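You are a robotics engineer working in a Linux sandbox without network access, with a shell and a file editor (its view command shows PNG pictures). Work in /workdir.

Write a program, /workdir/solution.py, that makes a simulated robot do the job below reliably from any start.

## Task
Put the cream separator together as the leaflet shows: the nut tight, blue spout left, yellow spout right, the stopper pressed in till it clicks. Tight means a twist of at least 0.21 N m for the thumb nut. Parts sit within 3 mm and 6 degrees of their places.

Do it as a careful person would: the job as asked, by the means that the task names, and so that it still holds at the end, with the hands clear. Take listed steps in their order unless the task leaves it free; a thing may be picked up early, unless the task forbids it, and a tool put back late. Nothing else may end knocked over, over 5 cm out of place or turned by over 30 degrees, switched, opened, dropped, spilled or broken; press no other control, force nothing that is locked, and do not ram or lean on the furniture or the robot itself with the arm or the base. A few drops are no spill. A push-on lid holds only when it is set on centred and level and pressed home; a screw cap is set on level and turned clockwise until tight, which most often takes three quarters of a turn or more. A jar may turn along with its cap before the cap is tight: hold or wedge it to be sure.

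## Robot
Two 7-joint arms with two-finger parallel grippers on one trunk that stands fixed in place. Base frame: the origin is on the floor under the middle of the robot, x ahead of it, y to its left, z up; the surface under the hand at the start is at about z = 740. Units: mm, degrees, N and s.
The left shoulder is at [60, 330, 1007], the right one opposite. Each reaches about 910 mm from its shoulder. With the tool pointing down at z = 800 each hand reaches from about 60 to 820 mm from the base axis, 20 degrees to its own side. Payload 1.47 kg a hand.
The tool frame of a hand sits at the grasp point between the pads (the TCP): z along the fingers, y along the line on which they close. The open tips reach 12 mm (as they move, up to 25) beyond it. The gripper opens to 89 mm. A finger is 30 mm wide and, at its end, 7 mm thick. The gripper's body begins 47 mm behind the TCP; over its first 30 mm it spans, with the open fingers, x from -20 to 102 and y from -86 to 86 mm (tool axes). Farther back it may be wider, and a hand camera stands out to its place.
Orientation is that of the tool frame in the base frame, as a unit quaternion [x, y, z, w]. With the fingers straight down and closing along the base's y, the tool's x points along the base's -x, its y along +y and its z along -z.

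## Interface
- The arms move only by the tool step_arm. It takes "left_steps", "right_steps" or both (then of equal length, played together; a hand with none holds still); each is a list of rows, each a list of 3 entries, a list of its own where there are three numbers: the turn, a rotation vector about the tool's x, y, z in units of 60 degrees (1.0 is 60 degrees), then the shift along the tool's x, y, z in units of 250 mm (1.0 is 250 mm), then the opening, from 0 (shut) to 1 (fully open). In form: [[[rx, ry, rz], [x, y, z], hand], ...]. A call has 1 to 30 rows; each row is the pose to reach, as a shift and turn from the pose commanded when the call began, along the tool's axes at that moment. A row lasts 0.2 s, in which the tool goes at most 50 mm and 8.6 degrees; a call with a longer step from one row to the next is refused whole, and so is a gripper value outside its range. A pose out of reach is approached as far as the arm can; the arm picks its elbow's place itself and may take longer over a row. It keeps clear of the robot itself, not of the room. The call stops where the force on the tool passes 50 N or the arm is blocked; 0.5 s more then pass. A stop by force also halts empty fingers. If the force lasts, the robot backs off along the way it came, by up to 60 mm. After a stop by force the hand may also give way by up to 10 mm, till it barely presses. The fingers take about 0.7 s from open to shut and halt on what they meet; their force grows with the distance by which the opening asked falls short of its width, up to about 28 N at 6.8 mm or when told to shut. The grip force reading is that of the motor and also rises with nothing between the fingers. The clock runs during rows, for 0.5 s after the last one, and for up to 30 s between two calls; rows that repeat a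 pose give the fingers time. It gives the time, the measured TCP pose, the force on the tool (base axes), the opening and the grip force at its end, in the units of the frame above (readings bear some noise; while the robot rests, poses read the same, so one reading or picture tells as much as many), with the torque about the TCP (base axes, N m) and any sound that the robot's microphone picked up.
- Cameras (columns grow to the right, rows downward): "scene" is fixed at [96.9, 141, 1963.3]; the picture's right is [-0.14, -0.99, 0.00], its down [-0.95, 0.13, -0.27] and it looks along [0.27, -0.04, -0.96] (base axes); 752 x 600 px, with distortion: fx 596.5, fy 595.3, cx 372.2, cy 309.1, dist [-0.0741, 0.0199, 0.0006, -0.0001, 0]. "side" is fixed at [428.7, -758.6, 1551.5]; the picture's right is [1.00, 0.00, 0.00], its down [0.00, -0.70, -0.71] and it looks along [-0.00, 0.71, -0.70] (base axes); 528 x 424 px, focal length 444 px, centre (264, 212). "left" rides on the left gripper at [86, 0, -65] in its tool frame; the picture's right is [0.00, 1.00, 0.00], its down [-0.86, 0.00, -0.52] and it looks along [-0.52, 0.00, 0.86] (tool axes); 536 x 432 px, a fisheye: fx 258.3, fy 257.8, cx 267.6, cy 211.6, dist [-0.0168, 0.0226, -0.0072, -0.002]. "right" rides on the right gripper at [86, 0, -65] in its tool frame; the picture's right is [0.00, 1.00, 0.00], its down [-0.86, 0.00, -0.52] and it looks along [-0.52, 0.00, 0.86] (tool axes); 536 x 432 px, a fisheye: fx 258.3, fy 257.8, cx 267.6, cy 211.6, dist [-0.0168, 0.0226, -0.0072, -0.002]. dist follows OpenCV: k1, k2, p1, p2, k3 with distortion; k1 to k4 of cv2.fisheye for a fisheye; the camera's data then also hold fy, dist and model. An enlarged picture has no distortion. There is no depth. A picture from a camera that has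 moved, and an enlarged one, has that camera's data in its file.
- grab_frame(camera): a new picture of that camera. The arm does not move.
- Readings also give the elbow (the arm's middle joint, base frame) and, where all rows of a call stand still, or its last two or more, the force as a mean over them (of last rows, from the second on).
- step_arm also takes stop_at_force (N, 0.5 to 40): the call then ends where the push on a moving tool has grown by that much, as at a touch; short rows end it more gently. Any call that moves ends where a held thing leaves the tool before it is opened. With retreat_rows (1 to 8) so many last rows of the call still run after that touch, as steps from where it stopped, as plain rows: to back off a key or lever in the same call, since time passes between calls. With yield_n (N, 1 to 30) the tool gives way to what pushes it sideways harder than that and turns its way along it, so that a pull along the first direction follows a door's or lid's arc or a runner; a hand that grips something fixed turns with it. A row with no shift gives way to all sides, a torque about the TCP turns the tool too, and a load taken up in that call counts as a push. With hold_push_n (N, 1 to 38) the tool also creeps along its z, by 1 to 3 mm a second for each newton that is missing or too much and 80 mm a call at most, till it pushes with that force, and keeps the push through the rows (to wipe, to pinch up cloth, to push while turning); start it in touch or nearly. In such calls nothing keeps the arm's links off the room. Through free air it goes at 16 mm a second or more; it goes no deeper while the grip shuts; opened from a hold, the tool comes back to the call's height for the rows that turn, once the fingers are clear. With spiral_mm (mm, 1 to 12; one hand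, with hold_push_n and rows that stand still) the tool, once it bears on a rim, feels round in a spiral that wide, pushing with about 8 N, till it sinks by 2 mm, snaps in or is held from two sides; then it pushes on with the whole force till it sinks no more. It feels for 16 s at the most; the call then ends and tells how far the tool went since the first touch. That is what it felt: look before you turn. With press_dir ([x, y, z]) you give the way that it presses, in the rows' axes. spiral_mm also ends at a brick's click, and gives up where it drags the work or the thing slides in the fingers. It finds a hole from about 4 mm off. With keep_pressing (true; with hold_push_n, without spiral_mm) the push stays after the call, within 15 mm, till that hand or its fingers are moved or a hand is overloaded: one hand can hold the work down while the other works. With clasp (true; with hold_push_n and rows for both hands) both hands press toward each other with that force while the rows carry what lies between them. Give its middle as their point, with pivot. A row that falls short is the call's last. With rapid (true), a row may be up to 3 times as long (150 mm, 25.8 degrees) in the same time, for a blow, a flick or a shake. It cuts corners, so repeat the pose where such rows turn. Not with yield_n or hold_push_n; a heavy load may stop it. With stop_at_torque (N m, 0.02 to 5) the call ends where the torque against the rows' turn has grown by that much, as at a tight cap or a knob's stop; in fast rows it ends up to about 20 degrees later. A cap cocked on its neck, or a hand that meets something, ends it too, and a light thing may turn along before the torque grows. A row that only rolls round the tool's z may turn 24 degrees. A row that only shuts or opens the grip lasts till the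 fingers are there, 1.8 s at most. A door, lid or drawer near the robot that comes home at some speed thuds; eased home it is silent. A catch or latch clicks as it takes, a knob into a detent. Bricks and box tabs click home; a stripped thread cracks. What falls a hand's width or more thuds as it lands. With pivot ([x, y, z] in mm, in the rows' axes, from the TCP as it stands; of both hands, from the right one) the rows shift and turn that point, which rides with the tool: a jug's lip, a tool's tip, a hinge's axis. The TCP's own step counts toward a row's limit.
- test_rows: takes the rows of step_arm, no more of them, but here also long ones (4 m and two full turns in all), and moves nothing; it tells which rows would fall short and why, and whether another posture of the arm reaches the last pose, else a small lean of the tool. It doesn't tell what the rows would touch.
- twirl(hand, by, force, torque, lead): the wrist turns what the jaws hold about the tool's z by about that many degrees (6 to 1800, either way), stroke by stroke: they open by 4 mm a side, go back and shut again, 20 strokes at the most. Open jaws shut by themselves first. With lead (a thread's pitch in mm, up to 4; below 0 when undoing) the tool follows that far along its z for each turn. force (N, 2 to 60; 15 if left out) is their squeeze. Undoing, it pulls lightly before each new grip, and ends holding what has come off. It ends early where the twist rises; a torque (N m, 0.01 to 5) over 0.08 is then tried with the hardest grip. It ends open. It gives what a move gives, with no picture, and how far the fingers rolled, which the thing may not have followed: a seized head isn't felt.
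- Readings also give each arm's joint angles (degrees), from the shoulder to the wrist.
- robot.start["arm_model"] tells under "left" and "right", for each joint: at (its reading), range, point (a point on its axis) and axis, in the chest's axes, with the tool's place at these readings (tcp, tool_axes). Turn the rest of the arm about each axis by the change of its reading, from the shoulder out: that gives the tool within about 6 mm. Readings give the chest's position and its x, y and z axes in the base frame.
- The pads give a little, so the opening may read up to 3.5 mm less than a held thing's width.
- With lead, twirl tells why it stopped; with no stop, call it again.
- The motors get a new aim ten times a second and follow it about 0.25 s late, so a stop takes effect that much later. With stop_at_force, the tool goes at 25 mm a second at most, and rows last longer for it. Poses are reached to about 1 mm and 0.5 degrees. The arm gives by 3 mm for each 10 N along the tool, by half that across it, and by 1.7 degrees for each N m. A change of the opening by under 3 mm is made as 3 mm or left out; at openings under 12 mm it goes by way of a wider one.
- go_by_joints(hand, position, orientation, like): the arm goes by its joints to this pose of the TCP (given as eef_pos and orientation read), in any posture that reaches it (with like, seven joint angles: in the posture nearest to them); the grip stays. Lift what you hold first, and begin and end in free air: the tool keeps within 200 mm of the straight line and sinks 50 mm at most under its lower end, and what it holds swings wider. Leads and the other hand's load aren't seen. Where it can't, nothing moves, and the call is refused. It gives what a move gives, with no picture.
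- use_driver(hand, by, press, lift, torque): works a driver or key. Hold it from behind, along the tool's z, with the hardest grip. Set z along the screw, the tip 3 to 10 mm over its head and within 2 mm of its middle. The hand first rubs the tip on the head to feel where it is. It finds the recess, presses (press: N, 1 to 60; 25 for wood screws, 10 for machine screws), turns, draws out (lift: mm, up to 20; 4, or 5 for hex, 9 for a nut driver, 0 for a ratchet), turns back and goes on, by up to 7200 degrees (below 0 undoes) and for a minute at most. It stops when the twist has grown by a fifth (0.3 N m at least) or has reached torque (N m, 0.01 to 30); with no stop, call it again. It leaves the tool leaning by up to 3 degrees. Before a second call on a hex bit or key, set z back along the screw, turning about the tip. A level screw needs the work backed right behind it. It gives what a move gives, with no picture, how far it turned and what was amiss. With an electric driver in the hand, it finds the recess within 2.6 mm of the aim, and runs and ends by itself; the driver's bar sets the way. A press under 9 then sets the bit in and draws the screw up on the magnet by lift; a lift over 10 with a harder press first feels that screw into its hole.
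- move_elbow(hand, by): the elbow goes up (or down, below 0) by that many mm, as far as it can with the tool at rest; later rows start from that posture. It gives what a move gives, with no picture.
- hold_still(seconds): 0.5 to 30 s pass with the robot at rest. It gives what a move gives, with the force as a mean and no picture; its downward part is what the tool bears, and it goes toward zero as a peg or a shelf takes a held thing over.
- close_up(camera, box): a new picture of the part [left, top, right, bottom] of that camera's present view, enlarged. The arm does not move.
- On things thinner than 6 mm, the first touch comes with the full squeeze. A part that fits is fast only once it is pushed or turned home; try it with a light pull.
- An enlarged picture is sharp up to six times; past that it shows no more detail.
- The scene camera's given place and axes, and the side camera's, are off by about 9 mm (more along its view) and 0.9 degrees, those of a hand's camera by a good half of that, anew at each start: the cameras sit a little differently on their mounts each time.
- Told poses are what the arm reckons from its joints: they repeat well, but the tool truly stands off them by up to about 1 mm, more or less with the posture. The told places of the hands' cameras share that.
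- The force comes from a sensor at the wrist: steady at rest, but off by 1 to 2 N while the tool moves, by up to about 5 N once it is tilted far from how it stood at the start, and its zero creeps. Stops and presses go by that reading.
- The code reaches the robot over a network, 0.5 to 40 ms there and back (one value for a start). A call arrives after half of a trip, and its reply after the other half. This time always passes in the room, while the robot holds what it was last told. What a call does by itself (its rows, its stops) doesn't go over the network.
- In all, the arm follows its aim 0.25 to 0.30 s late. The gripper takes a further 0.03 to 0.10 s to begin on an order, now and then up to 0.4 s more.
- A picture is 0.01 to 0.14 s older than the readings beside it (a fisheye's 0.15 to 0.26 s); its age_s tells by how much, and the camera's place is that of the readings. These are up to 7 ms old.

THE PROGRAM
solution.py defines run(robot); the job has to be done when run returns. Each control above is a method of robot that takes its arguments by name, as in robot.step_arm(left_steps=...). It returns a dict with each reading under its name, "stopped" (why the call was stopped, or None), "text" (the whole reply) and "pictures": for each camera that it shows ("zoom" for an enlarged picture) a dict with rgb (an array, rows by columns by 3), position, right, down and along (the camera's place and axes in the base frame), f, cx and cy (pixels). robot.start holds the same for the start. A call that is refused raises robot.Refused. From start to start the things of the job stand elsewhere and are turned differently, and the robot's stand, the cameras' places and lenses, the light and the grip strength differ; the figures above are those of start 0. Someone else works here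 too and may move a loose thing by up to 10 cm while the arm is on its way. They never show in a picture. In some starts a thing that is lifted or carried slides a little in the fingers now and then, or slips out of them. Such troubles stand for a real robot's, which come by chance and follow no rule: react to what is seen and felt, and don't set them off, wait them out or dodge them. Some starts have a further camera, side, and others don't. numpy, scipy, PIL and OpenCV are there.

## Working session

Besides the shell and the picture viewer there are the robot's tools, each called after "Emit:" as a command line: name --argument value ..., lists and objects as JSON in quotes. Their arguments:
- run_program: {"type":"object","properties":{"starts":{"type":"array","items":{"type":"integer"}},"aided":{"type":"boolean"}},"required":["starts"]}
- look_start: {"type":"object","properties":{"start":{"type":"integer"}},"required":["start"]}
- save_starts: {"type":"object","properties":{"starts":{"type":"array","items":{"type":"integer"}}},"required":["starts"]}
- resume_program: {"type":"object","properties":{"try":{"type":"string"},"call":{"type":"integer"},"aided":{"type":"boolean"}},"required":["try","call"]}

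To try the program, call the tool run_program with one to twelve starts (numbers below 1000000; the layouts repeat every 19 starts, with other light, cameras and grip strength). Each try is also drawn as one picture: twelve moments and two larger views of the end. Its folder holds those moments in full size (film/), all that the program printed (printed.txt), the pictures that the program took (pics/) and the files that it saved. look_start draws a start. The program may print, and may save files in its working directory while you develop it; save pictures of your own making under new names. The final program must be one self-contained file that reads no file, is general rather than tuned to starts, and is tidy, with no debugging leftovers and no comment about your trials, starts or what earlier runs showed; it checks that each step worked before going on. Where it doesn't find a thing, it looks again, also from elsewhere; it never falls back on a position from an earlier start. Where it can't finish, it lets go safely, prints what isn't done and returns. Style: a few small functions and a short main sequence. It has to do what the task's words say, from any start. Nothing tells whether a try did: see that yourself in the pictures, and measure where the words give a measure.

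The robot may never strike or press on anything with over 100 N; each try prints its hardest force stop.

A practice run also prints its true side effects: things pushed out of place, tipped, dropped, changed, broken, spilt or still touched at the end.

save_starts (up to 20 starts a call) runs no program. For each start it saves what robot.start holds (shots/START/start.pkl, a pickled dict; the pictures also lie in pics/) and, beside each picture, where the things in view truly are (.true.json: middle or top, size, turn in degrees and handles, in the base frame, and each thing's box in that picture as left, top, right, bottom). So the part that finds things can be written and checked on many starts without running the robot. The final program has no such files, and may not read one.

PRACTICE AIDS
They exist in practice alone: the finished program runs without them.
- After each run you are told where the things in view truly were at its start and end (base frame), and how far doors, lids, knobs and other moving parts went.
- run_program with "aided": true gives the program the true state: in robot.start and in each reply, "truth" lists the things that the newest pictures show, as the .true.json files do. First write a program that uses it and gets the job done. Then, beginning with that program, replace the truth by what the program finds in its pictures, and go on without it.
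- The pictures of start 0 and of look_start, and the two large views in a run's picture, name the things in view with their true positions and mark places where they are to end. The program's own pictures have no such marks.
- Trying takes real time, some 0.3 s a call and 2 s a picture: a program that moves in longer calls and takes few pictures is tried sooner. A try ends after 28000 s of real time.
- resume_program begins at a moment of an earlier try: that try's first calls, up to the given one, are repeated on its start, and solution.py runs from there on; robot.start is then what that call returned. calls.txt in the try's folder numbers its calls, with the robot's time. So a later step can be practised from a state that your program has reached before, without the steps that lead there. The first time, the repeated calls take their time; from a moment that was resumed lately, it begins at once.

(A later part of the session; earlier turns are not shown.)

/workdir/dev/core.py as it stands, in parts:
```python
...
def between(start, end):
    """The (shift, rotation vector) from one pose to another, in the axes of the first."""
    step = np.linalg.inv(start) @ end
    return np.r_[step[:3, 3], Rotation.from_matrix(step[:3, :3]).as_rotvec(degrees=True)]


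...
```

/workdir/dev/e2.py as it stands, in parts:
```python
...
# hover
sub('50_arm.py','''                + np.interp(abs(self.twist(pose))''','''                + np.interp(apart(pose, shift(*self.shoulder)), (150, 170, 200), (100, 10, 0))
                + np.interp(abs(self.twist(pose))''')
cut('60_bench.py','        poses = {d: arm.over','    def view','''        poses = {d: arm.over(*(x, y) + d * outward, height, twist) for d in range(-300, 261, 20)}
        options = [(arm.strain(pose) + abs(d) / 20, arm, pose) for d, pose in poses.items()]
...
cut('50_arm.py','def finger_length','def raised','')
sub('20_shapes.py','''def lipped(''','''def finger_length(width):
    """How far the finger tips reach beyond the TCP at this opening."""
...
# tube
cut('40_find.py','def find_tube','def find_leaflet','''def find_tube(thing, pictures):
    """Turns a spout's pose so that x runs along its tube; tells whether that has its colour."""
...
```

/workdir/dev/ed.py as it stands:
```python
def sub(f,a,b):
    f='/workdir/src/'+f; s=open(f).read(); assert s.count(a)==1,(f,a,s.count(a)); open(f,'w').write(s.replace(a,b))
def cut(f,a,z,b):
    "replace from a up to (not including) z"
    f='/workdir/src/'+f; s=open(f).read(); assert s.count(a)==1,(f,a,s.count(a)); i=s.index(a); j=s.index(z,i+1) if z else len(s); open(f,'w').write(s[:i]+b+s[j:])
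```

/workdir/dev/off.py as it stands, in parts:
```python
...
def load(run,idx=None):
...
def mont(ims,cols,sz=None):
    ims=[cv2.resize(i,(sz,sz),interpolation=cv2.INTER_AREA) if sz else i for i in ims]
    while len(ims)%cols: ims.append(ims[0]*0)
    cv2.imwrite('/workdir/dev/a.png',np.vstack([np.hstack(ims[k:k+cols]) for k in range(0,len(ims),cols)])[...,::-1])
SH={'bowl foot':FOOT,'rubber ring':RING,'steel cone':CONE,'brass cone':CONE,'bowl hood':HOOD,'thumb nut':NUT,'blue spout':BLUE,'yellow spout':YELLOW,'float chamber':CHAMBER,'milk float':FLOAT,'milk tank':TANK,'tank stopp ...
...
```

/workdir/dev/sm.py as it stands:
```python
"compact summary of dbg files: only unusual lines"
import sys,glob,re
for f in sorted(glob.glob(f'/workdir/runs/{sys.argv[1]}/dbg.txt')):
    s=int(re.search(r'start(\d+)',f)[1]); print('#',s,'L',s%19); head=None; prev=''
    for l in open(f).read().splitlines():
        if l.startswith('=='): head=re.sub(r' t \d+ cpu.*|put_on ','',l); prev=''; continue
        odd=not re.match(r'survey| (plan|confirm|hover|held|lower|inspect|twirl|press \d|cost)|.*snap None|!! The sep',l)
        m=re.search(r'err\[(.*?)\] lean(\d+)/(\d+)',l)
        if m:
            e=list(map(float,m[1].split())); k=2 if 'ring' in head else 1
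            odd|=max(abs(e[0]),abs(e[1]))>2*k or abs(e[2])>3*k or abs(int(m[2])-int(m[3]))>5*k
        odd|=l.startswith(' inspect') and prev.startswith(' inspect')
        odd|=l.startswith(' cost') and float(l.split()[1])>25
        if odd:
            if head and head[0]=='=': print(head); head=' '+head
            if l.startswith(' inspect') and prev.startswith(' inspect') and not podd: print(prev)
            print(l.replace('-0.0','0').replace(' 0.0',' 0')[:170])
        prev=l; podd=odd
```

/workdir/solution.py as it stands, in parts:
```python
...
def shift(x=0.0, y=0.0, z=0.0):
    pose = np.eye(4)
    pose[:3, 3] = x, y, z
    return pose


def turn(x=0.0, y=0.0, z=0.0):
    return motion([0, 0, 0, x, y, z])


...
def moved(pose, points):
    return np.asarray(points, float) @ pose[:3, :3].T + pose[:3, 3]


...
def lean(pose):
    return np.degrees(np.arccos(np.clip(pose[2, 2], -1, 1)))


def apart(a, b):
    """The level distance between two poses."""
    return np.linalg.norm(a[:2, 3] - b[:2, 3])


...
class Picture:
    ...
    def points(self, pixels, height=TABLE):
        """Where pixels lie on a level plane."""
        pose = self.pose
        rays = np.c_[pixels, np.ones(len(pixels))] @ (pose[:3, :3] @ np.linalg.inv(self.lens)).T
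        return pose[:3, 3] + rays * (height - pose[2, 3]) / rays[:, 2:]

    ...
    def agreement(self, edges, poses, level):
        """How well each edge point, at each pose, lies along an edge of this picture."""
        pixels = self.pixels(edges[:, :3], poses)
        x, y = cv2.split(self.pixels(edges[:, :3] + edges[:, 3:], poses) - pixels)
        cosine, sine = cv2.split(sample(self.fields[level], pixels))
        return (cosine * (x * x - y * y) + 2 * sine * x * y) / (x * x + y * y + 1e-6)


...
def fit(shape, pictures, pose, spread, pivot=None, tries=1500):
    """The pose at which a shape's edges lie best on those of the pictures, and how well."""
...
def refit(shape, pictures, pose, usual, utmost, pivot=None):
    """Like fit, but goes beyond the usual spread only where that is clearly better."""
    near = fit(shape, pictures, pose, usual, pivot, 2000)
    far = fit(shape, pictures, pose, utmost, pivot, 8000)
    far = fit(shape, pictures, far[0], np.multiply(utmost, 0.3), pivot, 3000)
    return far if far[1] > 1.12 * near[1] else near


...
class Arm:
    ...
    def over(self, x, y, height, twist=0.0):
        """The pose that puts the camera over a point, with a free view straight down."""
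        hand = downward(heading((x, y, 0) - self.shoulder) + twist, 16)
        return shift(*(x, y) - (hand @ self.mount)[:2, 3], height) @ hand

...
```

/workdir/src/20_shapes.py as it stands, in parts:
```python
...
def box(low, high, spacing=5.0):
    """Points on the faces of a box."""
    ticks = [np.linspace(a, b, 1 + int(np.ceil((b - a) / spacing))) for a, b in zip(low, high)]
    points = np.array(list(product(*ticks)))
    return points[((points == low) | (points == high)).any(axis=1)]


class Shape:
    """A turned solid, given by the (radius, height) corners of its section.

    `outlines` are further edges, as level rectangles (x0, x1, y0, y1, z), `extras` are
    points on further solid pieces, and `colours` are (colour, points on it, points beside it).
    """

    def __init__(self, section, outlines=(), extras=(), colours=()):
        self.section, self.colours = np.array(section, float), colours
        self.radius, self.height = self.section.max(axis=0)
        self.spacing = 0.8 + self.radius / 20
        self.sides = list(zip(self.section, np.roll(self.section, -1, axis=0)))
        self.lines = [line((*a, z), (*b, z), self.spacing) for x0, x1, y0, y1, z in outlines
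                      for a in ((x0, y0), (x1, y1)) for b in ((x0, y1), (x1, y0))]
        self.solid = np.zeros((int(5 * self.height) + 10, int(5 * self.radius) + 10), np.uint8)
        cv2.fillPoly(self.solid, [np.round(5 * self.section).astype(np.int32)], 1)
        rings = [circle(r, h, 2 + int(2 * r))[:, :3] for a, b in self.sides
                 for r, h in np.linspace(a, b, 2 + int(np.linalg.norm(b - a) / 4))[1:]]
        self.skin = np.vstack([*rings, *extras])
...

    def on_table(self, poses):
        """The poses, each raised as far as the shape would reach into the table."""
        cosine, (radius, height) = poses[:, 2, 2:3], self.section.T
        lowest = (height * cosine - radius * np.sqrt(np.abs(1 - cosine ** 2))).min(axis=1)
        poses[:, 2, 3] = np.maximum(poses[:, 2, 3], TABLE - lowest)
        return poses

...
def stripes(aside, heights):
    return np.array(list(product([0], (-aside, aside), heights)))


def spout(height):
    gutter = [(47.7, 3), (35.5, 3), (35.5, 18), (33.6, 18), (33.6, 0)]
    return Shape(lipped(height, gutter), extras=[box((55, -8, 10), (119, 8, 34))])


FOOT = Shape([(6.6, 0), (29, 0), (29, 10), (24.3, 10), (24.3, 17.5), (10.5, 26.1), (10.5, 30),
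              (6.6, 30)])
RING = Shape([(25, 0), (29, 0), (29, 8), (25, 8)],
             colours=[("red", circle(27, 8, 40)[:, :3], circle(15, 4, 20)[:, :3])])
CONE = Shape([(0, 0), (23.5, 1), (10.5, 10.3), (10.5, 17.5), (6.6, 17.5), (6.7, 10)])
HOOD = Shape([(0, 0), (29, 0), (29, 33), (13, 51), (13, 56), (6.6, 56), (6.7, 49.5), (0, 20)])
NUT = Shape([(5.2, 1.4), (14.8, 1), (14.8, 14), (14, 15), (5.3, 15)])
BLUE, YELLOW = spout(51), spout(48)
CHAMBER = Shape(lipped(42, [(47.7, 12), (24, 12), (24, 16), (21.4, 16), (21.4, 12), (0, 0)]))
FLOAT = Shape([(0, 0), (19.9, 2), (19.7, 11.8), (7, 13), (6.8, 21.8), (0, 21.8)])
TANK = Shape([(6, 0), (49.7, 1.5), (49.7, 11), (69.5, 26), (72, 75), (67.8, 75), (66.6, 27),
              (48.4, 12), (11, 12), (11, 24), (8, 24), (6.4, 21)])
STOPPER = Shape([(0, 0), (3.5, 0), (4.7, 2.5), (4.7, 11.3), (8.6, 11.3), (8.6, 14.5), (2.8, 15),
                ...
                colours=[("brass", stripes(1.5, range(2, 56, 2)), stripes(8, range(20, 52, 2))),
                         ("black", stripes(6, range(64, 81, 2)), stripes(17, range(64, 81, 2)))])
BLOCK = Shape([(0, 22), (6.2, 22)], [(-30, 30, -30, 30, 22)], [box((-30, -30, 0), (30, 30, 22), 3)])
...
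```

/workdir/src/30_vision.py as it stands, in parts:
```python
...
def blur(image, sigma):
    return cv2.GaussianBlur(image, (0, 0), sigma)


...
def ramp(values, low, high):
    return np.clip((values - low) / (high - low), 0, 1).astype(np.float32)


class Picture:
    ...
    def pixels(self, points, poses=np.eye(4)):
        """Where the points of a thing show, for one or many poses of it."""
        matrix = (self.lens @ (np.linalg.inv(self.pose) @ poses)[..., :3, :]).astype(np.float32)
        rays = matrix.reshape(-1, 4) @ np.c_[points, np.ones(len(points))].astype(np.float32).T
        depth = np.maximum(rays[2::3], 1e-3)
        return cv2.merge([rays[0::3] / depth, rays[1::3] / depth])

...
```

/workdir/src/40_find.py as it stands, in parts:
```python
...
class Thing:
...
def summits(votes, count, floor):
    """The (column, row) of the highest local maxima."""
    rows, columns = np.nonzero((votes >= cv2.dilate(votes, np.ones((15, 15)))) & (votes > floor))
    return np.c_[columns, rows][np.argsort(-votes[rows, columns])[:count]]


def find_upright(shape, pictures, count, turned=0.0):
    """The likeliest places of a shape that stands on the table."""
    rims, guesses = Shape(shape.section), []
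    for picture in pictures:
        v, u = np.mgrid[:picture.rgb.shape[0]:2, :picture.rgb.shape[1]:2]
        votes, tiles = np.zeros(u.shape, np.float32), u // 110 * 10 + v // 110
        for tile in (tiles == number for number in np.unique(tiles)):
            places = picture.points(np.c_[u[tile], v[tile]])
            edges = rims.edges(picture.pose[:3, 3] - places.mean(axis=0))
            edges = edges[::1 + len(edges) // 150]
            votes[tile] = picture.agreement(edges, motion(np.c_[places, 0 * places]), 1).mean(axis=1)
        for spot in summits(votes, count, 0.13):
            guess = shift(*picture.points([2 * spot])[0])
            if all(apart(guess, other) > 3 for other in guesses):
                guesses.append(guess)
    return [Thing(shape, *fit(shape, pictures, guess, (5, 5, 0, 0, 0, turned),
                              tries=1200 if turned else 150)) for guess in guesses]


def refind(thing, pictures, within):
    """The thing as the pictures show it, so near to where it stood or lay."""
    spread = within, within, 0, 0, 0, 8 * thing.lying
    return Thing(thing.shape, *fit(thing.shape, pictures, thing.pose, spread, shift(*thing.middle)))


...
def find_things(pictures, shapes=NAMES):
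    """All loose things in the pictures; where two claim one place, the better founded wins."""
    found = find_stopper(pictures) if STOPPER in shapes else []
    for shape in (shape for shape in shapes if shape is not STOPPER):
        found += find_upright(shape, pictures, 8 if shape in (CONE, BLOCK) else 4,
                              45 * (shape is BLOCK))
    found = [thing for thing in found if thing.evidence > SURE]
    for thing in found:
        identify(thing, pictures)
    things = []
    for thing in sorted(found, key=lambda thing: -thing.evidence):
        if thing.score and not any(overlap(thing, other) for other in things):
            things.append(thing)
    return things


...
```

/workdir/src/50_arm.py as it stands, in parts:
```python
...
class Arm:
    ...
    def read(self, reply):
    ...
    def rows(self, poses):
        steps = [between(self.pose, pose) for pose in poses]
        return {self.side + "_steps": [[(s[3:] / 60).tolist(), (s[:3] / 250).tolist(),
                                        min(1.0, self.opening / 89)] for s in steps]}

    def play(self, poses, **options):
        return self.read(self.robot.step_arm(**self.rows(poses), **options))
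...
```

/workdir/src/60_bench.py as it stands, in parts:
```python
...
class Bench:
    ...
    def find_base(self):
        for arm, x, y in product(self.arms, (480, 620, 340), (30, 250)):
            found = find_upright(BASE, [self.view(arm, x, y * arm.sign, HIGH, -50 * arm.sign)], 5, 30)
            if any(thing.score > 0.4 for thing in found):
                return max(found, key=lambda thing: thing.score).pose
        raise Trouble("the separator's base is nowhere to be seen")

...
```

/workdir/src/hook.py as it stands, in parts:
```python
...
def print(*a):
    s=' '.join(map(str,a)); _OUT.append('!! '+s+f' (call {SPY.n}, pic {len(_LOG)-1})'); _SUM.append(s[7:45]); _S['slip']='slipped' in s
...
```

```bash
cd /workdir; head -c 1500 runs/019_start38/dbg.txt; echo; python dev/sm.py '019_start[45]*' | cut -c1-200;  python dev/sm.py '019_start3[3679]' | cut -c1-200; python - <<'E'
import pickle,glob
for f in sorted(glob.glob('/workdir/shots/*/start.pkl'),key=lambda f:int(f.split('/')[-2])):
    s=pickle.load(open(f,'rb')); print(f.split('/')[-2],*[[round(x) for x in s[a+k]] for a in('left','right') for k in('_eef_pos','_joint angles')])
E
```

```text
== survey base call 4 t 2 cpu 1
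  test: left hand would fall short: row 4, 5 (row 4: joint 7 at its end (1 is at the shoulder); short by 20.0 mm and 115.0 degrees; another posture of the arm
  test: left hand would fall short: row 4, 5 (row 4: joint 7 at its end (1 is at the shoulder); short by 22.0 mm and 118.0 degrees; another posture of the arm
  test: left hand would fall short: row 4, 5 (row 4: joint 7 at its end (1 is at the shoulder); short by 18.0 mm and 111.0 degrees; another posture of the arm
  test: left hand would fall short: row 4, 5 (row 4: joint 7 at its end (1 is at the shoulder); short by 23.0 mm and 121.0 degrees; another posture of the arm
  test: left hand would fall short: row 4, 5 (row 4: joint 7 at its end (1 is at the shoulder); short by 17.0 mm and 108.0 degrees; another posture of the arm
  test: left hand would fall short: row 4, 5 (row 4: joint 7 at its end (1 is at the shoulder); short by 25.0 mm and 124.0 degrees; another posture of the arm
  test: left hand would fall short: row 4, 5 (row 4: the arm would meet the robot's body; short by 15.0 mm and 105.0 degrees; another posture of the arm reach
  test: left hand would fall short: row 4, 5 (row 4: joint 7 at its end (1 is at the shoulder); short by 27.0 mm and 127.0 degrees; another posture of the arm
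  test: left hand would fall short: row 4, 5 (row 4: the arm would meet the robot's body; short by 14.0 mm and 101.0 degrees; another posture of the arm reach
  test: left hand would fall short: r
# 42 L 4
== survey base call 4
 fingers [-0.3 0.2 0.3] 1.91 88.9
 fingers [0.0 0 0] 1.91 88.9
 fingers [0.4 -0.3 0.2] 1.77 88.9
 fingers [0.1 -0.1 0.1] 1.77 88.9
== steel cone call 185
!! put_on (steel cone): the fingers shut to 0 mm and not to 21 mm (call 204, pic 39)
== thumb nut call 330
  call 357: None stopped in row 3 (left hand): it sank and bears again, or is held from two sides; the commanded pose is now th
 spiral [0.0 0.3 0.3]
# 44 L 6
== survey base call 4
 fingers [-0.1 0.2 0.5] 1.69 88.8
 fingers [0.0 0.1 0] 1.7 88.8
 fingers [0.1 0.1 -0.7] 1.5 88.8
 fingers [0 0 -0.1] 1.5 88.8
== brass cone call 243
!! put_on (brass cone): the fingers shut to 0 mm and not to 21 mm (call 262, pic 51)
== thumb nut call 325
  call 351: None stopped in row 3 (left hand): it sank and bears again, or is held from two sides; the commanded pose is now th
 spiral [-0.1 0 0.4]
== tank stopper call 573
 confirm p116 ev10 d[2.0 0.4 -3.2 -20.6 -17.6 -0.7] err[-13.0 16.8 38.6] lean27/88
# 47 L 9
== survey base call 4
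  test: left hand would fall short: row 4, 5 (row 4: joint 7 at its end (1 is at the shoulder); short by 25.0 mm and 109.0 degrees; another posture of the arm
  test: left hand would fall short: row 4, 5 (row 4: joint 7 at its end (1 is at the shoulder); short by 27.0 mm and 113.0 degrees; another posture of the arm
  test: left hand would fall short: row 4, 5 (row 4: the arm would meet the robot's body; short by 23.0 mm and 106.0 degrees; another posture of the arm reach
  test: left hand would fall short: row 4, 5 (row 4: joint 7 at its end (1 is at the shoulder); short by 29.0 mm and 117.0 degrees; another posture of the arm
  test: left hand would fall short: row 4, 5 (row 4: the arm would meet the robot's body; short by 22.0 mm and 103.0 degrees; another posture of the arm reach
  test: left hand would fall short: row 4, 5 (row 4: joint 7 at its end (1 is at the shoulder); short by 31.0 mm and 120.0 degrees; another posture of the arm
  test: left hand would fall short: row 4, 5 (row 4: the arm would meet the robot's body; short by 20.0 mm and 100.0 degrees; another posture of the arm reach
  test: left hand would fall short: row 4, 5 (row 4: joint 7 at its end (1 is at the shoulder); short by 33.0 mm and 122.0 degrees; another posture of the arm
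  test: left hand would fall short: row 4, 5 (row 4: the arm would meet the robot's body; short by 18.0 mm and 96.0 degrees; another posture of the arm reache
  test: left hand would fall short: row 4, 5 (row 4: joint 7 at its end (1 is at the shoulder); short by 35.0 mm and 125.0 degrees; another posture of the arm
  test: left hand would fall short: row 4, 5 (row 4: the arm would meet the robot's body; short by 17.0 mm and 92.0 degrees; another posture of the arm reache
  test: left hand would fall short: row 4, 5 (row 4: joint 7 at its end (1 is at the shoulder); short by 37.0 mm and 128.0 degrees; another posture of the arm
  test: left hand would fall short: row 4, 5 (row 4: the arm would meet the robot's body; short by 16.0 mm and 89.0 degrees; another posture of the arm reache
  test: left hand would fall short: row 4, 5 (row 4: joint 7 at its end (1 is at the shoulder); short by 39.0 mm and 130.0 degrees; another posture of the arm
  test: left hand would fall short: row 4, 5 (row 4: the arm would meet the robot's body; short by 15.0 mm and 85.0 degrees; another posture of the arm reache
  test: left hand would fall short: row 4, 5 (row 4: joint 7 at its end (1 is at the shoulder); short by 42.0 mm and 133.0 degrees; another posture of the arm
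  test: left hand would fall short: row 4, 5 (row 4: the arm would meet the robot's body; short by 13.0 mm and 82.0 degrees; another posture of the arm reache
  test: left hand would fall short: row 4, 5 (row 4: the arm would meet the robot's body; short by 12.0 mm and 77.0 degrees; another posture of the arm reache
  test: left hand would fall short: row 4, 5 (row 4: the arm would meet the robot's body; short by 11.0 mm and 73.0 degrees; another posture of the arm reache
  test: left hand would fall short: row 4, 5 (row 4: joint 7 at its end (1 is at the shoulder); short by 44.0 mm and 136.0 degrees; another posture of the arm
  test: left hand would fall short: row 4, 5 (row 4: the arm would meet the robot's body; short by 9.0 mm and 59.0 degrees; another posture of the arm reaches
  test: left hand would fall short: row 4, 5 (row 4: the arm would meet the robot's body; short by 6.0 mm and 42.0 degrees; another posture of the arm reaches
 fingers [-0.1 0.3 0.3] 1.99 88.9
 fingers [0.0 0.1 0] 1.99 88.9
 fingers [0.0 -0.3 -0.3] 1.87 88.9
 fingers [0 -0.1 0] 1.87 88.9
== thumb nut call 322
  call 348: None stopped in row 3 (left hand): it sank and bears again, or is held from two sides; the commanded pose is now th
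 spiral [0.8 -0.2 -0.1]
# 50 L 12
== survey base call 4
 fingers [0.2 -0.4 0] 1.76 88.8
 fingers [0.0 -0.1 0.1] 1.75 88.8
 fingers [-0.2 0 0] 1.89 88.8
 fingers [0 0 0] 1.89 88.8
== steel cone call 212
  call 233: thud stopped in row 8 (left hand): the held thing left the tool; the commanded pose is now the measured one
!! put_on (steel cone): it slipped out of the fingers (call 233, pic 45)
  lies [365.0, 257.0, 749.0] t0 [431.0, -50.0, 833.0] t1 [430.0, -50.0, 824.0] t0
== thumb nut call 326
  call 352: None stopped in row 3 (left hand): it sank and bears again, or is held from two sides; the commanded pose is now th
 spiral [-0.6 0.1 0.6]
== tank stopper call 554
 confirm p111 ev7 d[0.8 -9.8 -11.0 -2.9 17.6 0.6] err[15.4 11.4 30.8] lean18/88
# 53 L 15
== survey base call 4
 fingers [0.1 -0.4 -0.4] 1.57 88.8
 fingers [0 -0.1 0] 1.57 88.8
 fingers [-0.1 -0.1 -0.2] 1.74 88.8
 fingers [0 0 0] 1.74 88.8
== thumb nut call 308
  call 335: None stopped in row 3 (left hand): it sank and bears again, or is held from two sides; the commanded pose is now th
 spiral [-0.1 -0.3 0.2]
== milk float call 456
!! put_on (milk float): the fingers shut to 0 mm and not to 14 mm (call 476, pic 91)
 inspect p98 ev15 d[-0.9 -0.4 -3.3 0.6 1.8 0] err[-1.1 0.7 -3.5] lean2/0
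== tank stopper call 555
 held p112 ev4 d[1.8 -0.8 1.4 -0.7 11.1 0] err[0.2 -0.3 -4.7] lean56/45 w6.8
# 33 L 14
== survey base call 4
  test: left hand would fall short: row 4, 5 (row 4: joint 7 at its end (1 is at the shoulder); short by 29.0 mm and 109.0 degrees; another posture of the arm
  test: left hand would fall short: row 4, 5 (row 4: joint 7 at its end (1 is at the shoulder); short by 30.0 mm and 112.0 degrees; another posture of the arm
  test: left hand would fall short: row 4, 5 (row 4: the arm would meet the robot's body; short by 27.0 mm and 105.0 degrees; another posture of the arm reach
  test: left hand would fall short: row 4, 5 (row 4: joint 7 at its end (1 is at the shoulder); short by 32.0 mm and 116.0 degrees; another posture of the arm
  test: left hand would fall short: row 4, 5 (row 4: the arm would meet the robot's body; short by 25.0 mm and 103.0 degrees; another posture of the arm reach
  test: left hand would fall short: row 4, 5 (row 4: joint 7 at its end (1 is at the shoulder); short by 34.0 mm and 119.0 degrees; another posture of the arm
  test: left hand would fall short: row 4, 5 (row 4: the arm would meet the robot's body; short by 24.0 mm and 99.0 degrees; another posture of the arm reache
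  test: left hand would fall short: row 4, 5 (row 4: joint 7 at its end (1 is at the shoulder); short by 36.0 mm and 122.0 degrees; another posture of the arm
  test: left hand would fall short: row 4, 5 (row 4: the arm would meet the robot's body; short by 22.0 mm and 95.0 degrees; another posture of the arm reache
  test: left hand would fall short: row 4, 5 (row 4: joint 7 at its end (1 is at the shoulder); short by 39.0 mm and 125.0 degrees; another posture of the arm
  test: left hand would fall short: row 4, 5 (row 4: the arm would meet the robot's body; short by 21.0 mm and 91.0 degrees; another posture of the arm reache
  test: left hand would fall short: row 4, 5 (row 4: joint 7 at its end (1 is at the shoulder); short by 40.0 mm and 127.0 degrees; another posture of the arm
  test: left hand would fall short: row 4, 5 (row 4: the arm would meet the robot's body; short by 20.0 mm and 88.0 degrees; another posture of the arm reache
  test: left hand would fall short: row 4, 5 (row 4: joint 7 at its end (1 is at the shoulder); short by 43.0 mm and 130.0 degrees; another posture of the arm
  test: left hand would fall short: row 4, 5 (row 4: the arm would meet the robot's body; short by 18.0 mm and 84.0 degrees; another posture of the arm reache
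  test: left hand would fall short: row 4, 5 (row 4: joint 7 at its end (1 is at the shoulder); short by 45.0 mm and 133.0 degrees; another posture of the arm
  test: left hand would fall short: row 4, 5 (row 4: the arm would meet the robot's body; short by 17.0 mm and 81.0 degrees; another posture of the arm reache
  test: left hand would fall short: row 4, 5 (row 4: the arm would meet the robot's body; short by 16.0 mm and 76.0 degrees; another posture of the arm reache
  test: left hand would fall short: row 4, 5 (row 4: the arm would meet the robot's body; short by 15.0 mm and 72.0 degrees; another posture of the arm reache
  test: left hand would fall short: row 4, 5 (row 4: joint 7 at its end (1 is at the shoulder); short by 47.0 mm and 136.0 degrees; another posture of the arm
  test: left hand would fall short: row 4, 5 (row 4: the arm would meet the robot's body; short by 13.0 mm and 62.0 degrees; another posture of the arm reache
  test: left hand would fall short: row 4, 5 (row 4: the arm would meet the robot's body; short by 13.0 mm and 62.0 degrees; another posture of the arm reache
  test: left hand would fall short: row 4, 5 (row 4: the arm would meet the robot's body; short by 5.0 mm and 23.0 degrees; another posture of the arm reaches
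  test: left hand would fall short: row 4, 5 (row 4: joint 7 at its end (1 is at the shoulder); short by 50.0 mm and 138.0 degrees; another posture of the arm
 fingers [-0.4 0.3 1.7] 1.89 88.7
 fingers [0.1 0.1 0.1] 1.89 88.7
 fingers [0.3 0.6 -1.7] 1.74 88.7
 fingers [-0.1 0.1 -0.1] 1.73 88.7
== thumb nut call 324
  call 350: None stopped in row 3 (left hand): it sank and bears again, or is held from two sides; the commanded pose is now th
 spiral [0.1 0.3 0.1]
== tank stopper call 544
 held p107 ev20 d[-2.3 0.4 -5.7 -0.7 -16.1 0] err[1.4 6.7 3.2] lean61/45 w6.8
# 36 L 17
== survey base call 4
 fingers [-0.1 -0.1 0.3] 1.98 88.8
 fingers [0.0 0 0] 1.98 88.8
 fingers [0.6 -0.3 -0.3] 1.86 88.8
 fingers [0.1 -0.1 0] 1.86 88.8
== thumb nut call 302
  call 328: None stopped in row 3 (left hand): it sank and bears again, or is held from two sides; the commanded pose is now th
 spiral [0.0 -0.4 1.0]
== free_stopper milk tank call 480
 cost 93.48862003371008
== tank stopper call 550
  call 572: None stopped in row 10 (right hand): the held thing left the tool; the commanded pose is now the measured one
!! put_on (tank stopper): it slipped out of the fingers (call 572, pic 109)
  lies [267.0, 272.0, 745.0] t76
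 confirm p112 ev5 d[-9.1 9.0 18.8 -1.0 28.1 0.2] err[28.9 5.5 65.7] lean28/76
 confirm p115 ev17 d[1.4 -2.1 0 0 0 2.4] err[-1.0 0.3 5.0] lean88/76
 hover p116 ev17 d[-1.2 -2.2 0 0 0 1.7] err[-2.1 -0.7 5.0] lean88/76
# 37 L 18
== survey base call 4
 fingers [0.1 -0.1 0] 1.86 88.9
 fingers [0.0 0 0] 1.86 88.9
 fingers [-0.1 0 0.7] 1.79 88.9
 fingers [0.1 0 0.1] 1.79 88.9
== thumb nut call 299
  call 325: None stopped in row 3 (left hand): it sank and bears again, or is held from two sides; the commanded pose is now th
 spiral [-0.5 0.4 -0.7]
# 39 L 1
== survey base call 4
 fingers [0.3 -0.1 -0.4] 1.9 88.9
 fingers [0.0 0 0] 1.9 88.9
 fingers [0.2 0.2 -0.2] 1.49 88.9
 fingers [0.0 0.1 0] 1.49 88.9
== steel cone call 210
!! put_on (steel cone): the fingers shut to 0 mm and not to 21 mm (call 229, pic 45)
== thumb nut call 322
  call 348: None stopped in row 3 (left hand): it sank and bears again, or is held from two sides; the commanded pose is now th
 spiral [0.5 -0.3 0.1]
== free_stopper milk tank call 498
 cost 76.5691629385526
0 [369, 280, 1136] [49, -35, -26, 116, -14, 96, -154] [460, -50, 1105] [30, 2, 6, 91, 0, 86, -145]
1 [373, 275, 1121] [84, -50, -41, 117, -32, 103, -133] [381, -92, 1100] [47, -15, -8, 111, -2, 84, -141]
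2 [432, 164, 1069] [82, -22, -48, 114, -16, 82, -141] [351, -174, 1122] [64, -32, -25, 117, -13, 92, -138]
3 [414, 206, 1056] [84, -35, -49, 121, -26, 84, -136] [437, -153, 1058] [84, -20, -49, 114, -16, 80, -141]
4 [412, 211, 1097] [37, -21, -15, 116, -5, 85, -156] [416, -204, 1091] [80, -31, -45, 115, -22, 88, -140]
5 [412, 211, 1070] [37, -22, -15, 121, -6, 80, -156] [422, -190, 1082] [82, -29, -47, 115, -21, 86, -140]
6 [378, 266, 1116] [69, -40, -37, 118, -23, 96, -143] [390, -27, 1088] [37, -6, 5, 104, 1, 82, -138]
7 [415, 206, 1046] [84, -35, -49, 123, -26, 83, -136] [427, -178, 1063] [83, -27, -49, 117, -20, 82, -139]
8 [371, 126, 1110] [41, -20, -6, 114, -2, 86, -145] [418, -198, 1065] [81, -31, -47, 119, -22, 84, -139]
9 [363, 286, 1108] [66, -44, -35, 122, -24, 96, -144] [462, -20, 1111] [27, 7, 12, 85, -2, 88, -141]
10 [324, 221, 1140] [66, -41, -26, 119, -17, 99, -136] [460, -46, 1126] [26, 4, 10, 86, -1, 90, -144]
11 [374, 115, 1116] [52, -19, -14, 111, -4, 87, -141] [420, -194, 1062] [82, -30, -47, 119, -22, 83, -139]
12 [354, 167, 1145] [52, -27, -16, 112, -7, 94, -143] [428, -176, 1067] [84, -26, -49, 116, -20, 83, -139]
13 [387, 511, 1066] [-45, -21, 13, 121, 5, 80, 146] [320, 23, 1149] [47, -6, 7, 93, 0, 93, -127]
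14 [321, 427, 1143] [-58, -40, 22, 119, 14, 99, 141] [389, 42, 1117] [43, 5, 5, 87, 0, 89, -131]
15 [433, 163, 1072] [81, -22, -47, 113, -16, 82, -142] [364, -146, 1114] [60, -25, -22, 115, -9, 88, -139]
16 [458, 449, 1050] [-56, -15, 35, 116, 9, 77, 156] [463, 3, 1044] [28, 9, 12, 94, -2, 78, -139]
17 [375, 272, 1102] [65, -41, -35, 122, -22, 93, -145] [389, -46, 1069] [36, -9, 4, 110, 1, 79, -140]
18 [365, 285, 1134] [68, -43, -35, 116, -24, 100, -143] [505, -81, 1116] [6, 8, 26, 83, -4, 89, -148]
```

```bash
cd /workdir/dev; python - <<'E'
from ed import *
sub('50_arm.py','''        steps = [between(self.pose, pose) for pose in poses]
''','''        steps = [between(self.pose, pose) for pose in poses]
        for before, step in zip(steps, steps[1:]):
            if np.linalg.norm(step[3:] - before[3:]) > 180:  # goes on past half a turn
                step[3:] *= 1 - 360 / np.linalg.norm(step[3:])
''')
s=open('sm.py').read().replace("r'survey| (plan|","r'.*sank and bears|survey| (fingers|spiral|plan|").replace("    for l in open(f).read().splitlines():\n","    for l in open(f).read().splitlines():\n        if l[:8]==prev[:8]=='  test: ' or ('short:' in l and 'short:' in prev): continue\n").replace("        odd|=l.startswith(' cost')","        odd|=l.startswith(' spiral') and 'nut' not in head\n        odd|=l.startswith(' cost')")
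open('sm.py','w').write(s)
E
python - <<'E'
from off import *
ims=[];S=[]
for f in sorted(glob.glob('/workdir/runs/018*/log.pkl'))+['/workdir/runs/017_start23/log.pkl']:
    L=pickle.load(open(f,'rb')); run=f.split('/')[-2]; seen=set()
    for i,l in enumerate(L):
        for t in l['truth'] or []:
            if t['name'] in SH and 'stopper' not in t['name'] and t['tilt']>8 and t['centre'][2]<800 and l['tag']=='view':
                A,P=load(run,[i]); p=P[i]; u,v=p.pixels(np.array([t['centre']]))[0,0]
                if 45<u<490 and 45<v<490:
                    S.append((run,i,t))
                    if t['name'] not in seen:
                        seen.add(t['name']); r=int(SH[t['name']].radius*2.4); im=cv2.resize(cv2.getRectSubPix(p.rgb,(2*r,2*r),(float(u),float(v))),(200,200),interpolation=cv2.INTER_CUBIC); cv2.putText(im,f"{t['name']} {t['tilt']}",(2,12),0,.5,(0,255,0)); ims.append(im)
pickle.dump(S,open('/tmp/tipped.pkl','wb')); print(len(S)); mont(ims,6)
E
```

```text
28
```

View /workdir/dev/a.png

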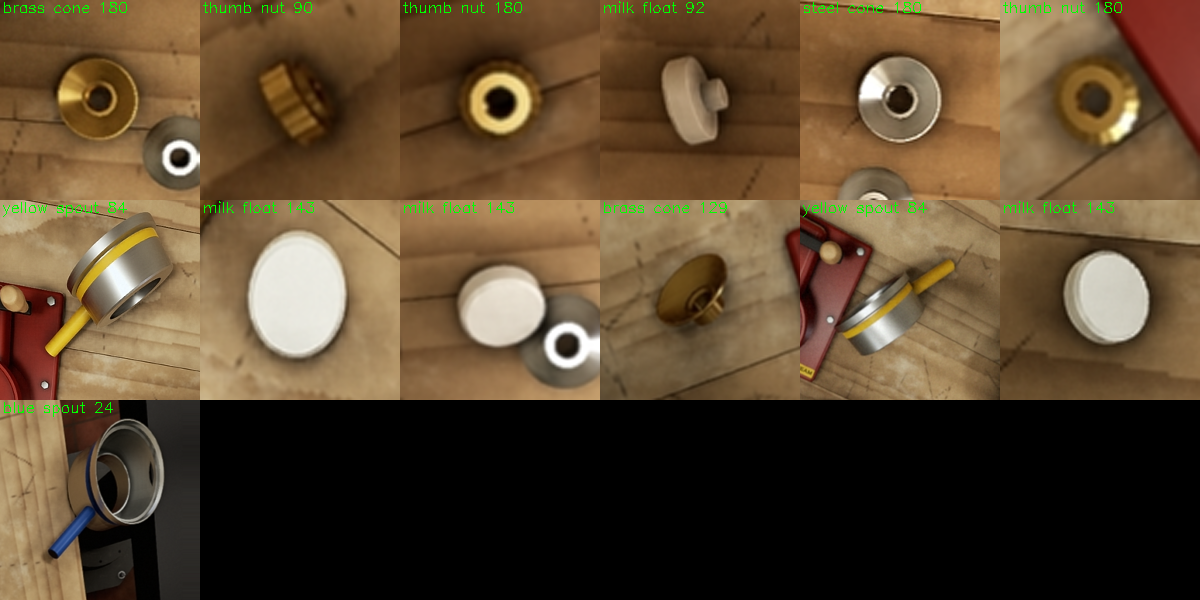

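```bash
cd /workdir/dev; cp ../solution.py good019.py; cat > e3.py <<'E'
from ed import *
sub('20_shapes.py','''    `outlines` are further edges, as level rectangles (x0, x1, y0, y1, z), `extras` are
    points on further solid pieces, and `colours` are (colour, points on it, points beside it).
    """

    def __init__(self, section, outlines=(), extras=(), colours=()):
        self.section, self.colours = np.array(section, float), colours
''','''    `outlines` are further edges, as level rectangles (x0, x1, y0, y1, z), `extras` are
    points on further solid pieces, `colours` are (colour, points on it, points beside it),
    and `rests` are the tilts at which it can lie when it has tipped over.
    """

    def __init__(self, section, outlines=(), extras=(), colours=(), rests=()):
        self.section, self.colours = np.array(section, float), colours
''')
sub('20_shapes.py','''
    def on_table(''','''        self.tipped = [turn(z=yaw) @ turn(y=tilt) @ shift(z=-self.height / 2) for tilt in rests
                       for yaw in range(0, 360, 30 if tilt < 180 else 360)]

    def on_table(''')
sub('20_shapes.py','extras=[box((55, -8, 10), (119, 8, 34))])','extras=[box((55, -8, 7), (119, 8, 33))], rests=[84])')
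sub('20_shapes.py','(6.6, 30)])','(6.6, 30)], rests=[134, 180])')
sub('20_shapes.py','CONE = Shape([(0, 0), (23.5, 1), (10.5, 10.3), (10.5, 17.5), (6.6, 17.5), (6.7, 10)])','''CONE = Shape([(0, 0), (23.5, 1), (10.5, 10.3), (10.5, 17.5), (6.6, 17.5), (6.7, 10)],
             rests=[129, 180])''')
sub('20_shapes.py','(6.7, 49.5), (0, 20)])','(6.7, 49.5), (0, 20)],\n             rests=[90, 180])')
sub('20_shapes.py','(5.3, 15)])','(5.3, 15)], rests=[90, 180])')
sub('20_shapes.py','(21.4, 12), (0, 0)]))','(21.4, 12), (0, 0)]),\n                rests=[83])')
sub('20_shapes.py','(0, 21.8)])','(0, 21.8)],\n              rests=[92, 143, 180])')
sub('20_shapes.py','(6.4, 21)])','(6.4, 21)], rests=[87])')
sub('20_shapes.py','stripes(17, range(64, 81, 2)))])','stripes(17, range(64, 81, 2)))],\n                rests=[88])')
cut('40_find.py','def find_upright','def refind','''def find_resting(shape, pictures, count, turned=0.0, attitude=np.eye(4)):
    """The likeliest places of a shape that rests on the table in about this attitude."""
    rims, rest, guesses = Shape(shape.section), shape.on_table(np.array([attitude]))[0], []
    for picture in pictures:
        v, u = np.mgrid[:picture.rgb.shape[0]:2, :picture.rgb.shape[1]:2]
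        votes, tiles = np.zeros(u.shape, np.float32), u // 110 * 10 + v // 110
        poses = np.tile(rest, (*u.shape, 1, 1))
        poses[..., :2, 3] += picture.points(np.c_[u.ravel(), v.ravel()])[:, :2].reshape(*u.shape, 2)
        for tile in (tiles == number for number in np.unique(tiles)):
            edges = rims.edges(moved(np.linalg.inv(poses[tile].mean(axis=0)), picture.pose[:3, 3]))
            edges = edges[::1 + len(edges) // 150]
            votes[tile] = picture.agreement(edges, poses[tile], 1).mean(axis=1)
        for column, row in summits(votes, count, 0.13):
            if all(apart(poses[row, column], other) > 3 for other in guesses):
                guesses.append(poses[row, column])
    return [Thing(shape, *fit(shape, pictures, guess, (5, 5, 0, 0, 0, turned),
                              tries=1200 if turned else 150)) for guess in guesses]


def find_tipped(shape, pictures):
    """The likeliest poses of a part that leans on something or has tipped over."""
    leaning = [turn(z=yaw) @ turn(y=18) for yaw in range(0, 360, 30)]
    return [thing for attitude in leaning + shape.tipped
            for thing in find_resting(shape, pictures, 2, 18, attitude)]


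def study(thing, pictures):
    """Finds out from close pictures how a thing rests, which may be otherwise than it seemed."""
    shape, middle = thing.shape, shift(*thing.middle)
    thing.pose, thing.score = refit(shape, pictures, thing.pose, (5, 5, 0, 0, 0, 6 * thing.lying),
                                    (10, 10, 16, 22, 22, 10 * thing.lying), middle)
    bar = 1.12 * thing.score
    for attitude in shape.tipped:
        guess = shape.on_table(np.array([shift(*middle[:2, 3]) @ attitude]))[0]
        pose, score = fit(shape, pictures, guess, (9, 9, 0, 0, 0, 18), middle, 600)
        if score > bar:
            thing.pose, thing.score, bar = pose, score, score


''')
sub('40_find.py','found += find_upright(','found += find_resting(')
sub('60_bench.py','found = find_upright(','found = find_resting(')
E
python e3.py; cat > t11.py <<'E'
from off import *
S=pickle.load(open('/tmp/tipped.pkl','rb')); done=set()
for run,i,t in S:
    if (run,t['name']) in done: continue
    done.add((run,t['name']))
    A,P=load(run,[i]); p=P[i]; sh=SH[t['name']]; t0=time.time()
    F=sorted(find_tipped(sh,[p])+find_resting(sh,[p],4),key=lambda x:-x.evidence)
    near=lambda f,t: np.hypot(*(f.middle-t['centre'])[:2])
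    lim=45 if 'spout' in t['name'] else 12
    hit=[f for f in F if near(f,t)<lim]; free=[f for f in F if all(near(f,u)>SH[u['name']].radius+sh.radius+32*('spout' in u['name']) for u in p.truth if u['name'] in SH)]
    print(run,t['name'],t['tilt'],'hits',[(round(f.evidence),round(lean(f.pose))) for f in hit[:5]],'false',[(round(f.evidence),round(lean(f.pose)),round(apart(f.pose,A['left'].base))) for f in free[:3]],round(time.time()-t0))
E
python t11.py
```

```text
018_start18 brass cone 180 hits [(21, 18), (20, 18), (19, 18), (17, 180), (17, 18)] false [(16, 129, 264), (16, 129, 617), (15, 129, 260)] 6
018_start18 thumb nut 90 hits [] false [(21, 90, 246), (19, 90, 313), (18, 90, 276)] 6
018_start19 thumb nut 180 hits [(11, 18), (10, 180), (10, 18), (10, 18), (10, 0)] false [(23, 90, 37), (21, 90, 36), (17, 90, 230)] 6
018_start19 milk float 92 hits [(17, 92), (16, 92), (15, 143), (14, 143), (10, 180)] false [(14, 143, 330), (12, 92, 320), (12, 92, 332)] 8
018_start20 steel cone 180 hits [(38, 180), (20, 0), (18, 18), (18, 18), (17, 18)] false [(27, 129, 615), (26, 129, 229), (26, 129, 229)] 5
018_start23 thumb nut 180 hits [(17, 180), (15, 18), (15, 18), (14, 18), (14, 0)] false [(24, 90, 321), (23, 90, 331), (21, 90, 337)] 6
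018_start23 yellow spout 84 hits [(20, 84), (10, 84), (9, 84), (7, 18)] false [(34, 84, 263), (19, 84, 30), (13, 84, 18)] 12
018_start23 milk float 143 hits [(29, 143), (28, 143), (26, 143), (23, 143), (23, 143)] false [(18, 92, 297), (12, 92, 276), (12, 92, 308)] 8
018_start25 milk float 143 hits [(29, 143), (29, 143), (23, 180), (22, 143), (22, 143)] false [(19, 143, 529), (18, 92, 305), (13, 92, 521)] 8
018_start33 brass cone 129 hits [(19, 129), (16, 129), (13, 129)] false [(18, 129, 219), (15, 129, 355), (9, 129, 116)] 5
018_start33 yellow spout 84 hits [(36, 84), (22, 84), (15, 84), (14, 84), (12, 84)] false [(13, 18, 27), (13, 18, 10), (13, 18, 11)] 13
018_start33 milk float 143 hits [(33, 180), (29, 143), (29, 143), (24, 143), (23, 143)] false [(22, 143, 552), (19, 92, 194), (13, 92, 553)] 8
017_start23 blue spout 24 hits [(16, 18), (14, 18), (14, 18), (12, 18), (11, 18)] false [(23, 84, 309), (16, 84, 151), (14, 84, 111)] 13
```

```bash
cd /workdir/dev; cat > t12.py <<'E'
from off import *
R={}
for f in sorted(glob.glob('/workdir/runs/019*/log.pkl')):
    L=pickle.load(open(f,'rb')); run=f.split('/')[-2]
    idx=[i for i,l in enumerate(L) if l['tag'].startswith('confirm') and 'ring' not in l['tag']]
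    if not idx: continue
    A,P=load(run,idx+[i-1 for i in idx])
    for i in idx:
        name,T,T0=P[i].fits[-1]; sh=SH[name]; ps=P[i-1:i+1]; th=Thing(sh,T,0); middle=shift(*th.middle)
        s0=fit(sh,ps,T,(1,1,0,0,0,0),None,100)[1]; t0=time.time()
        s=[fit(sh,ps,sh.on_table(np.array([shift(*middle[:2,3])@a]))[0],(9,9,0,0,0,18),middle,600) for a in sh.tipped]
        b=max(s,key=lambda x:x[1]); R.setdefault(name,[]).append((round(float(b[1]/s0),2),round(lean(b[0]))))
for k,v in R.items(): print(k,len(v),sorted(v)[::-1][:6])
E
python t12.py & cat > t13.py <<'E'
from off import *
A,P=load('017_start23',list(range(16))+list(range(78,86)))
ims=[]
for p in P[78:86]:
    q=min((q for q in P[:16] if q.arm is p.arm),key=lambda q:np.abs(q.hand-p.hand).max()); print(between(q.hand,p.hand),between(q.pose,p.pose),q.lens[0,0],p.lens[0,0])
    H=p.lens@p.pose[:3,:3].T@q.pose[:3,:3]@np.linalg.inv(q.lens)
    w=cv2.warpPerspective(q.rgb,H,p.rgb.shape[1::-1],dst=p.rgb.copy(),borderMode=cv2.BORDER_TRANSPARENT)
    d=np.log((blur(p.rgb,1.5)+20.)/(blur(w,1.5)+20.)); d-=np.median(d,axis=(0,1))
    n=ramp(np.abs(d).max(axis=2),.1,.25); ims.append((p.rgb*(.25+.75*n[...,None])+n[...,None]*(0,40,0)).clip(0,255).astype(np.uint8))
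mont(ims,4,300)
E
sleep 3; python t13.py; wait
```

```text
[ 0.17 -0.91  0.89 -0.17 -0.24  0.46] [-0.69 -0.6   0.88 -0.09 -0.09  0.47] 386.5 386.5
[ 0.7   2.89 -1.59 -0.35  0.03  0.07] [ 2.53  0.45 -1.56  0.06  0.18  0.23] 379.2 385.2
[ 0.27  3.12  0.39 -0.05  0.11  0.34] [ 3.44 -0.71  0.12  0.07 -0.1   0.31] 379.0 385.2
[ 0.07  1.62  0.34  0.18 -0.12  0.35] [ 2.63 -0.77  0.34 -0.1  -0.25  0.3 ] 380.4 386.5
[-2.3  -1.78 -0.75 -0.36 -0.17  0.2 ] [-1.97  2.32  0.96 -0.08  0.22  0.34] 380.3 379.0
[-3.22  2.88 -0.42 -0.38  0.22  0.18] [2.97 3.84 1.37 0.29 0.2  0.33] 380.3 386.5
[-4.25  2.74  0.15 -0.06 -0.1   0.35] [ 3.91  3.59  2.64 -0.04 -0.21  0.35] 384.1 379.2
[ 2.17  5.64 -1.15 -0.24 -0.33  0.54] [ 6.23 -2.01 -1.67 -0.26 -0.06  0.73] 379.2 384.1
bowl foot 9 [(0.37, 180), (0.35, 180), (0.35, 180), (0.34, 180), (0.33, 180), (0.3, 180)]
steel cone 40 [(0.43, 129), (0.37, 129), (0.34, 129), (0.32, 129), (0.28, 129), (0.28, 129)]
bowl hood 9 [(0.27, 180), (0.26, 180), (0.23, 180), (0.22, 180), (0.22, 180), (0.21, 180)]
thumb nut 9 [(0.77, 180), (0.7, 180), (0.64, 180), (0.62, 180), (0.61, 180), (0.61, 180)]
blue spout 9 [(0.2, 84), (0.19, 84), (0.16, 84), (0.14, 84), (0.14, 84), (0.13, 84)]
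yellow spout 9 [(0.21, 84), (0.17, 84), (0.15, 84), (0.15, 84), (0.13, 84), (0.13, 84)]
float chamber 9 [(0.23, 83), (0.17, 83), (0.17, 83), (0.15, 83), (0.14, 83), (0.13, 83)]
milk float 10 [(0.58, 180), (0.5, 143), (0.47, 143), (0.45, 143), (0.45, 143), (0.43, 143)]
tank stopper 24 [(1.4, 88), (1.01, 88), (1.01, 88), (1.0, 88), (1.0, 88), (1.0, 88)]
milk tank 9 [(0.11, 87), (0.08, 87), (0.08, 87), (0.08, 87), (0.08, 87), (0.08, 87)]
```

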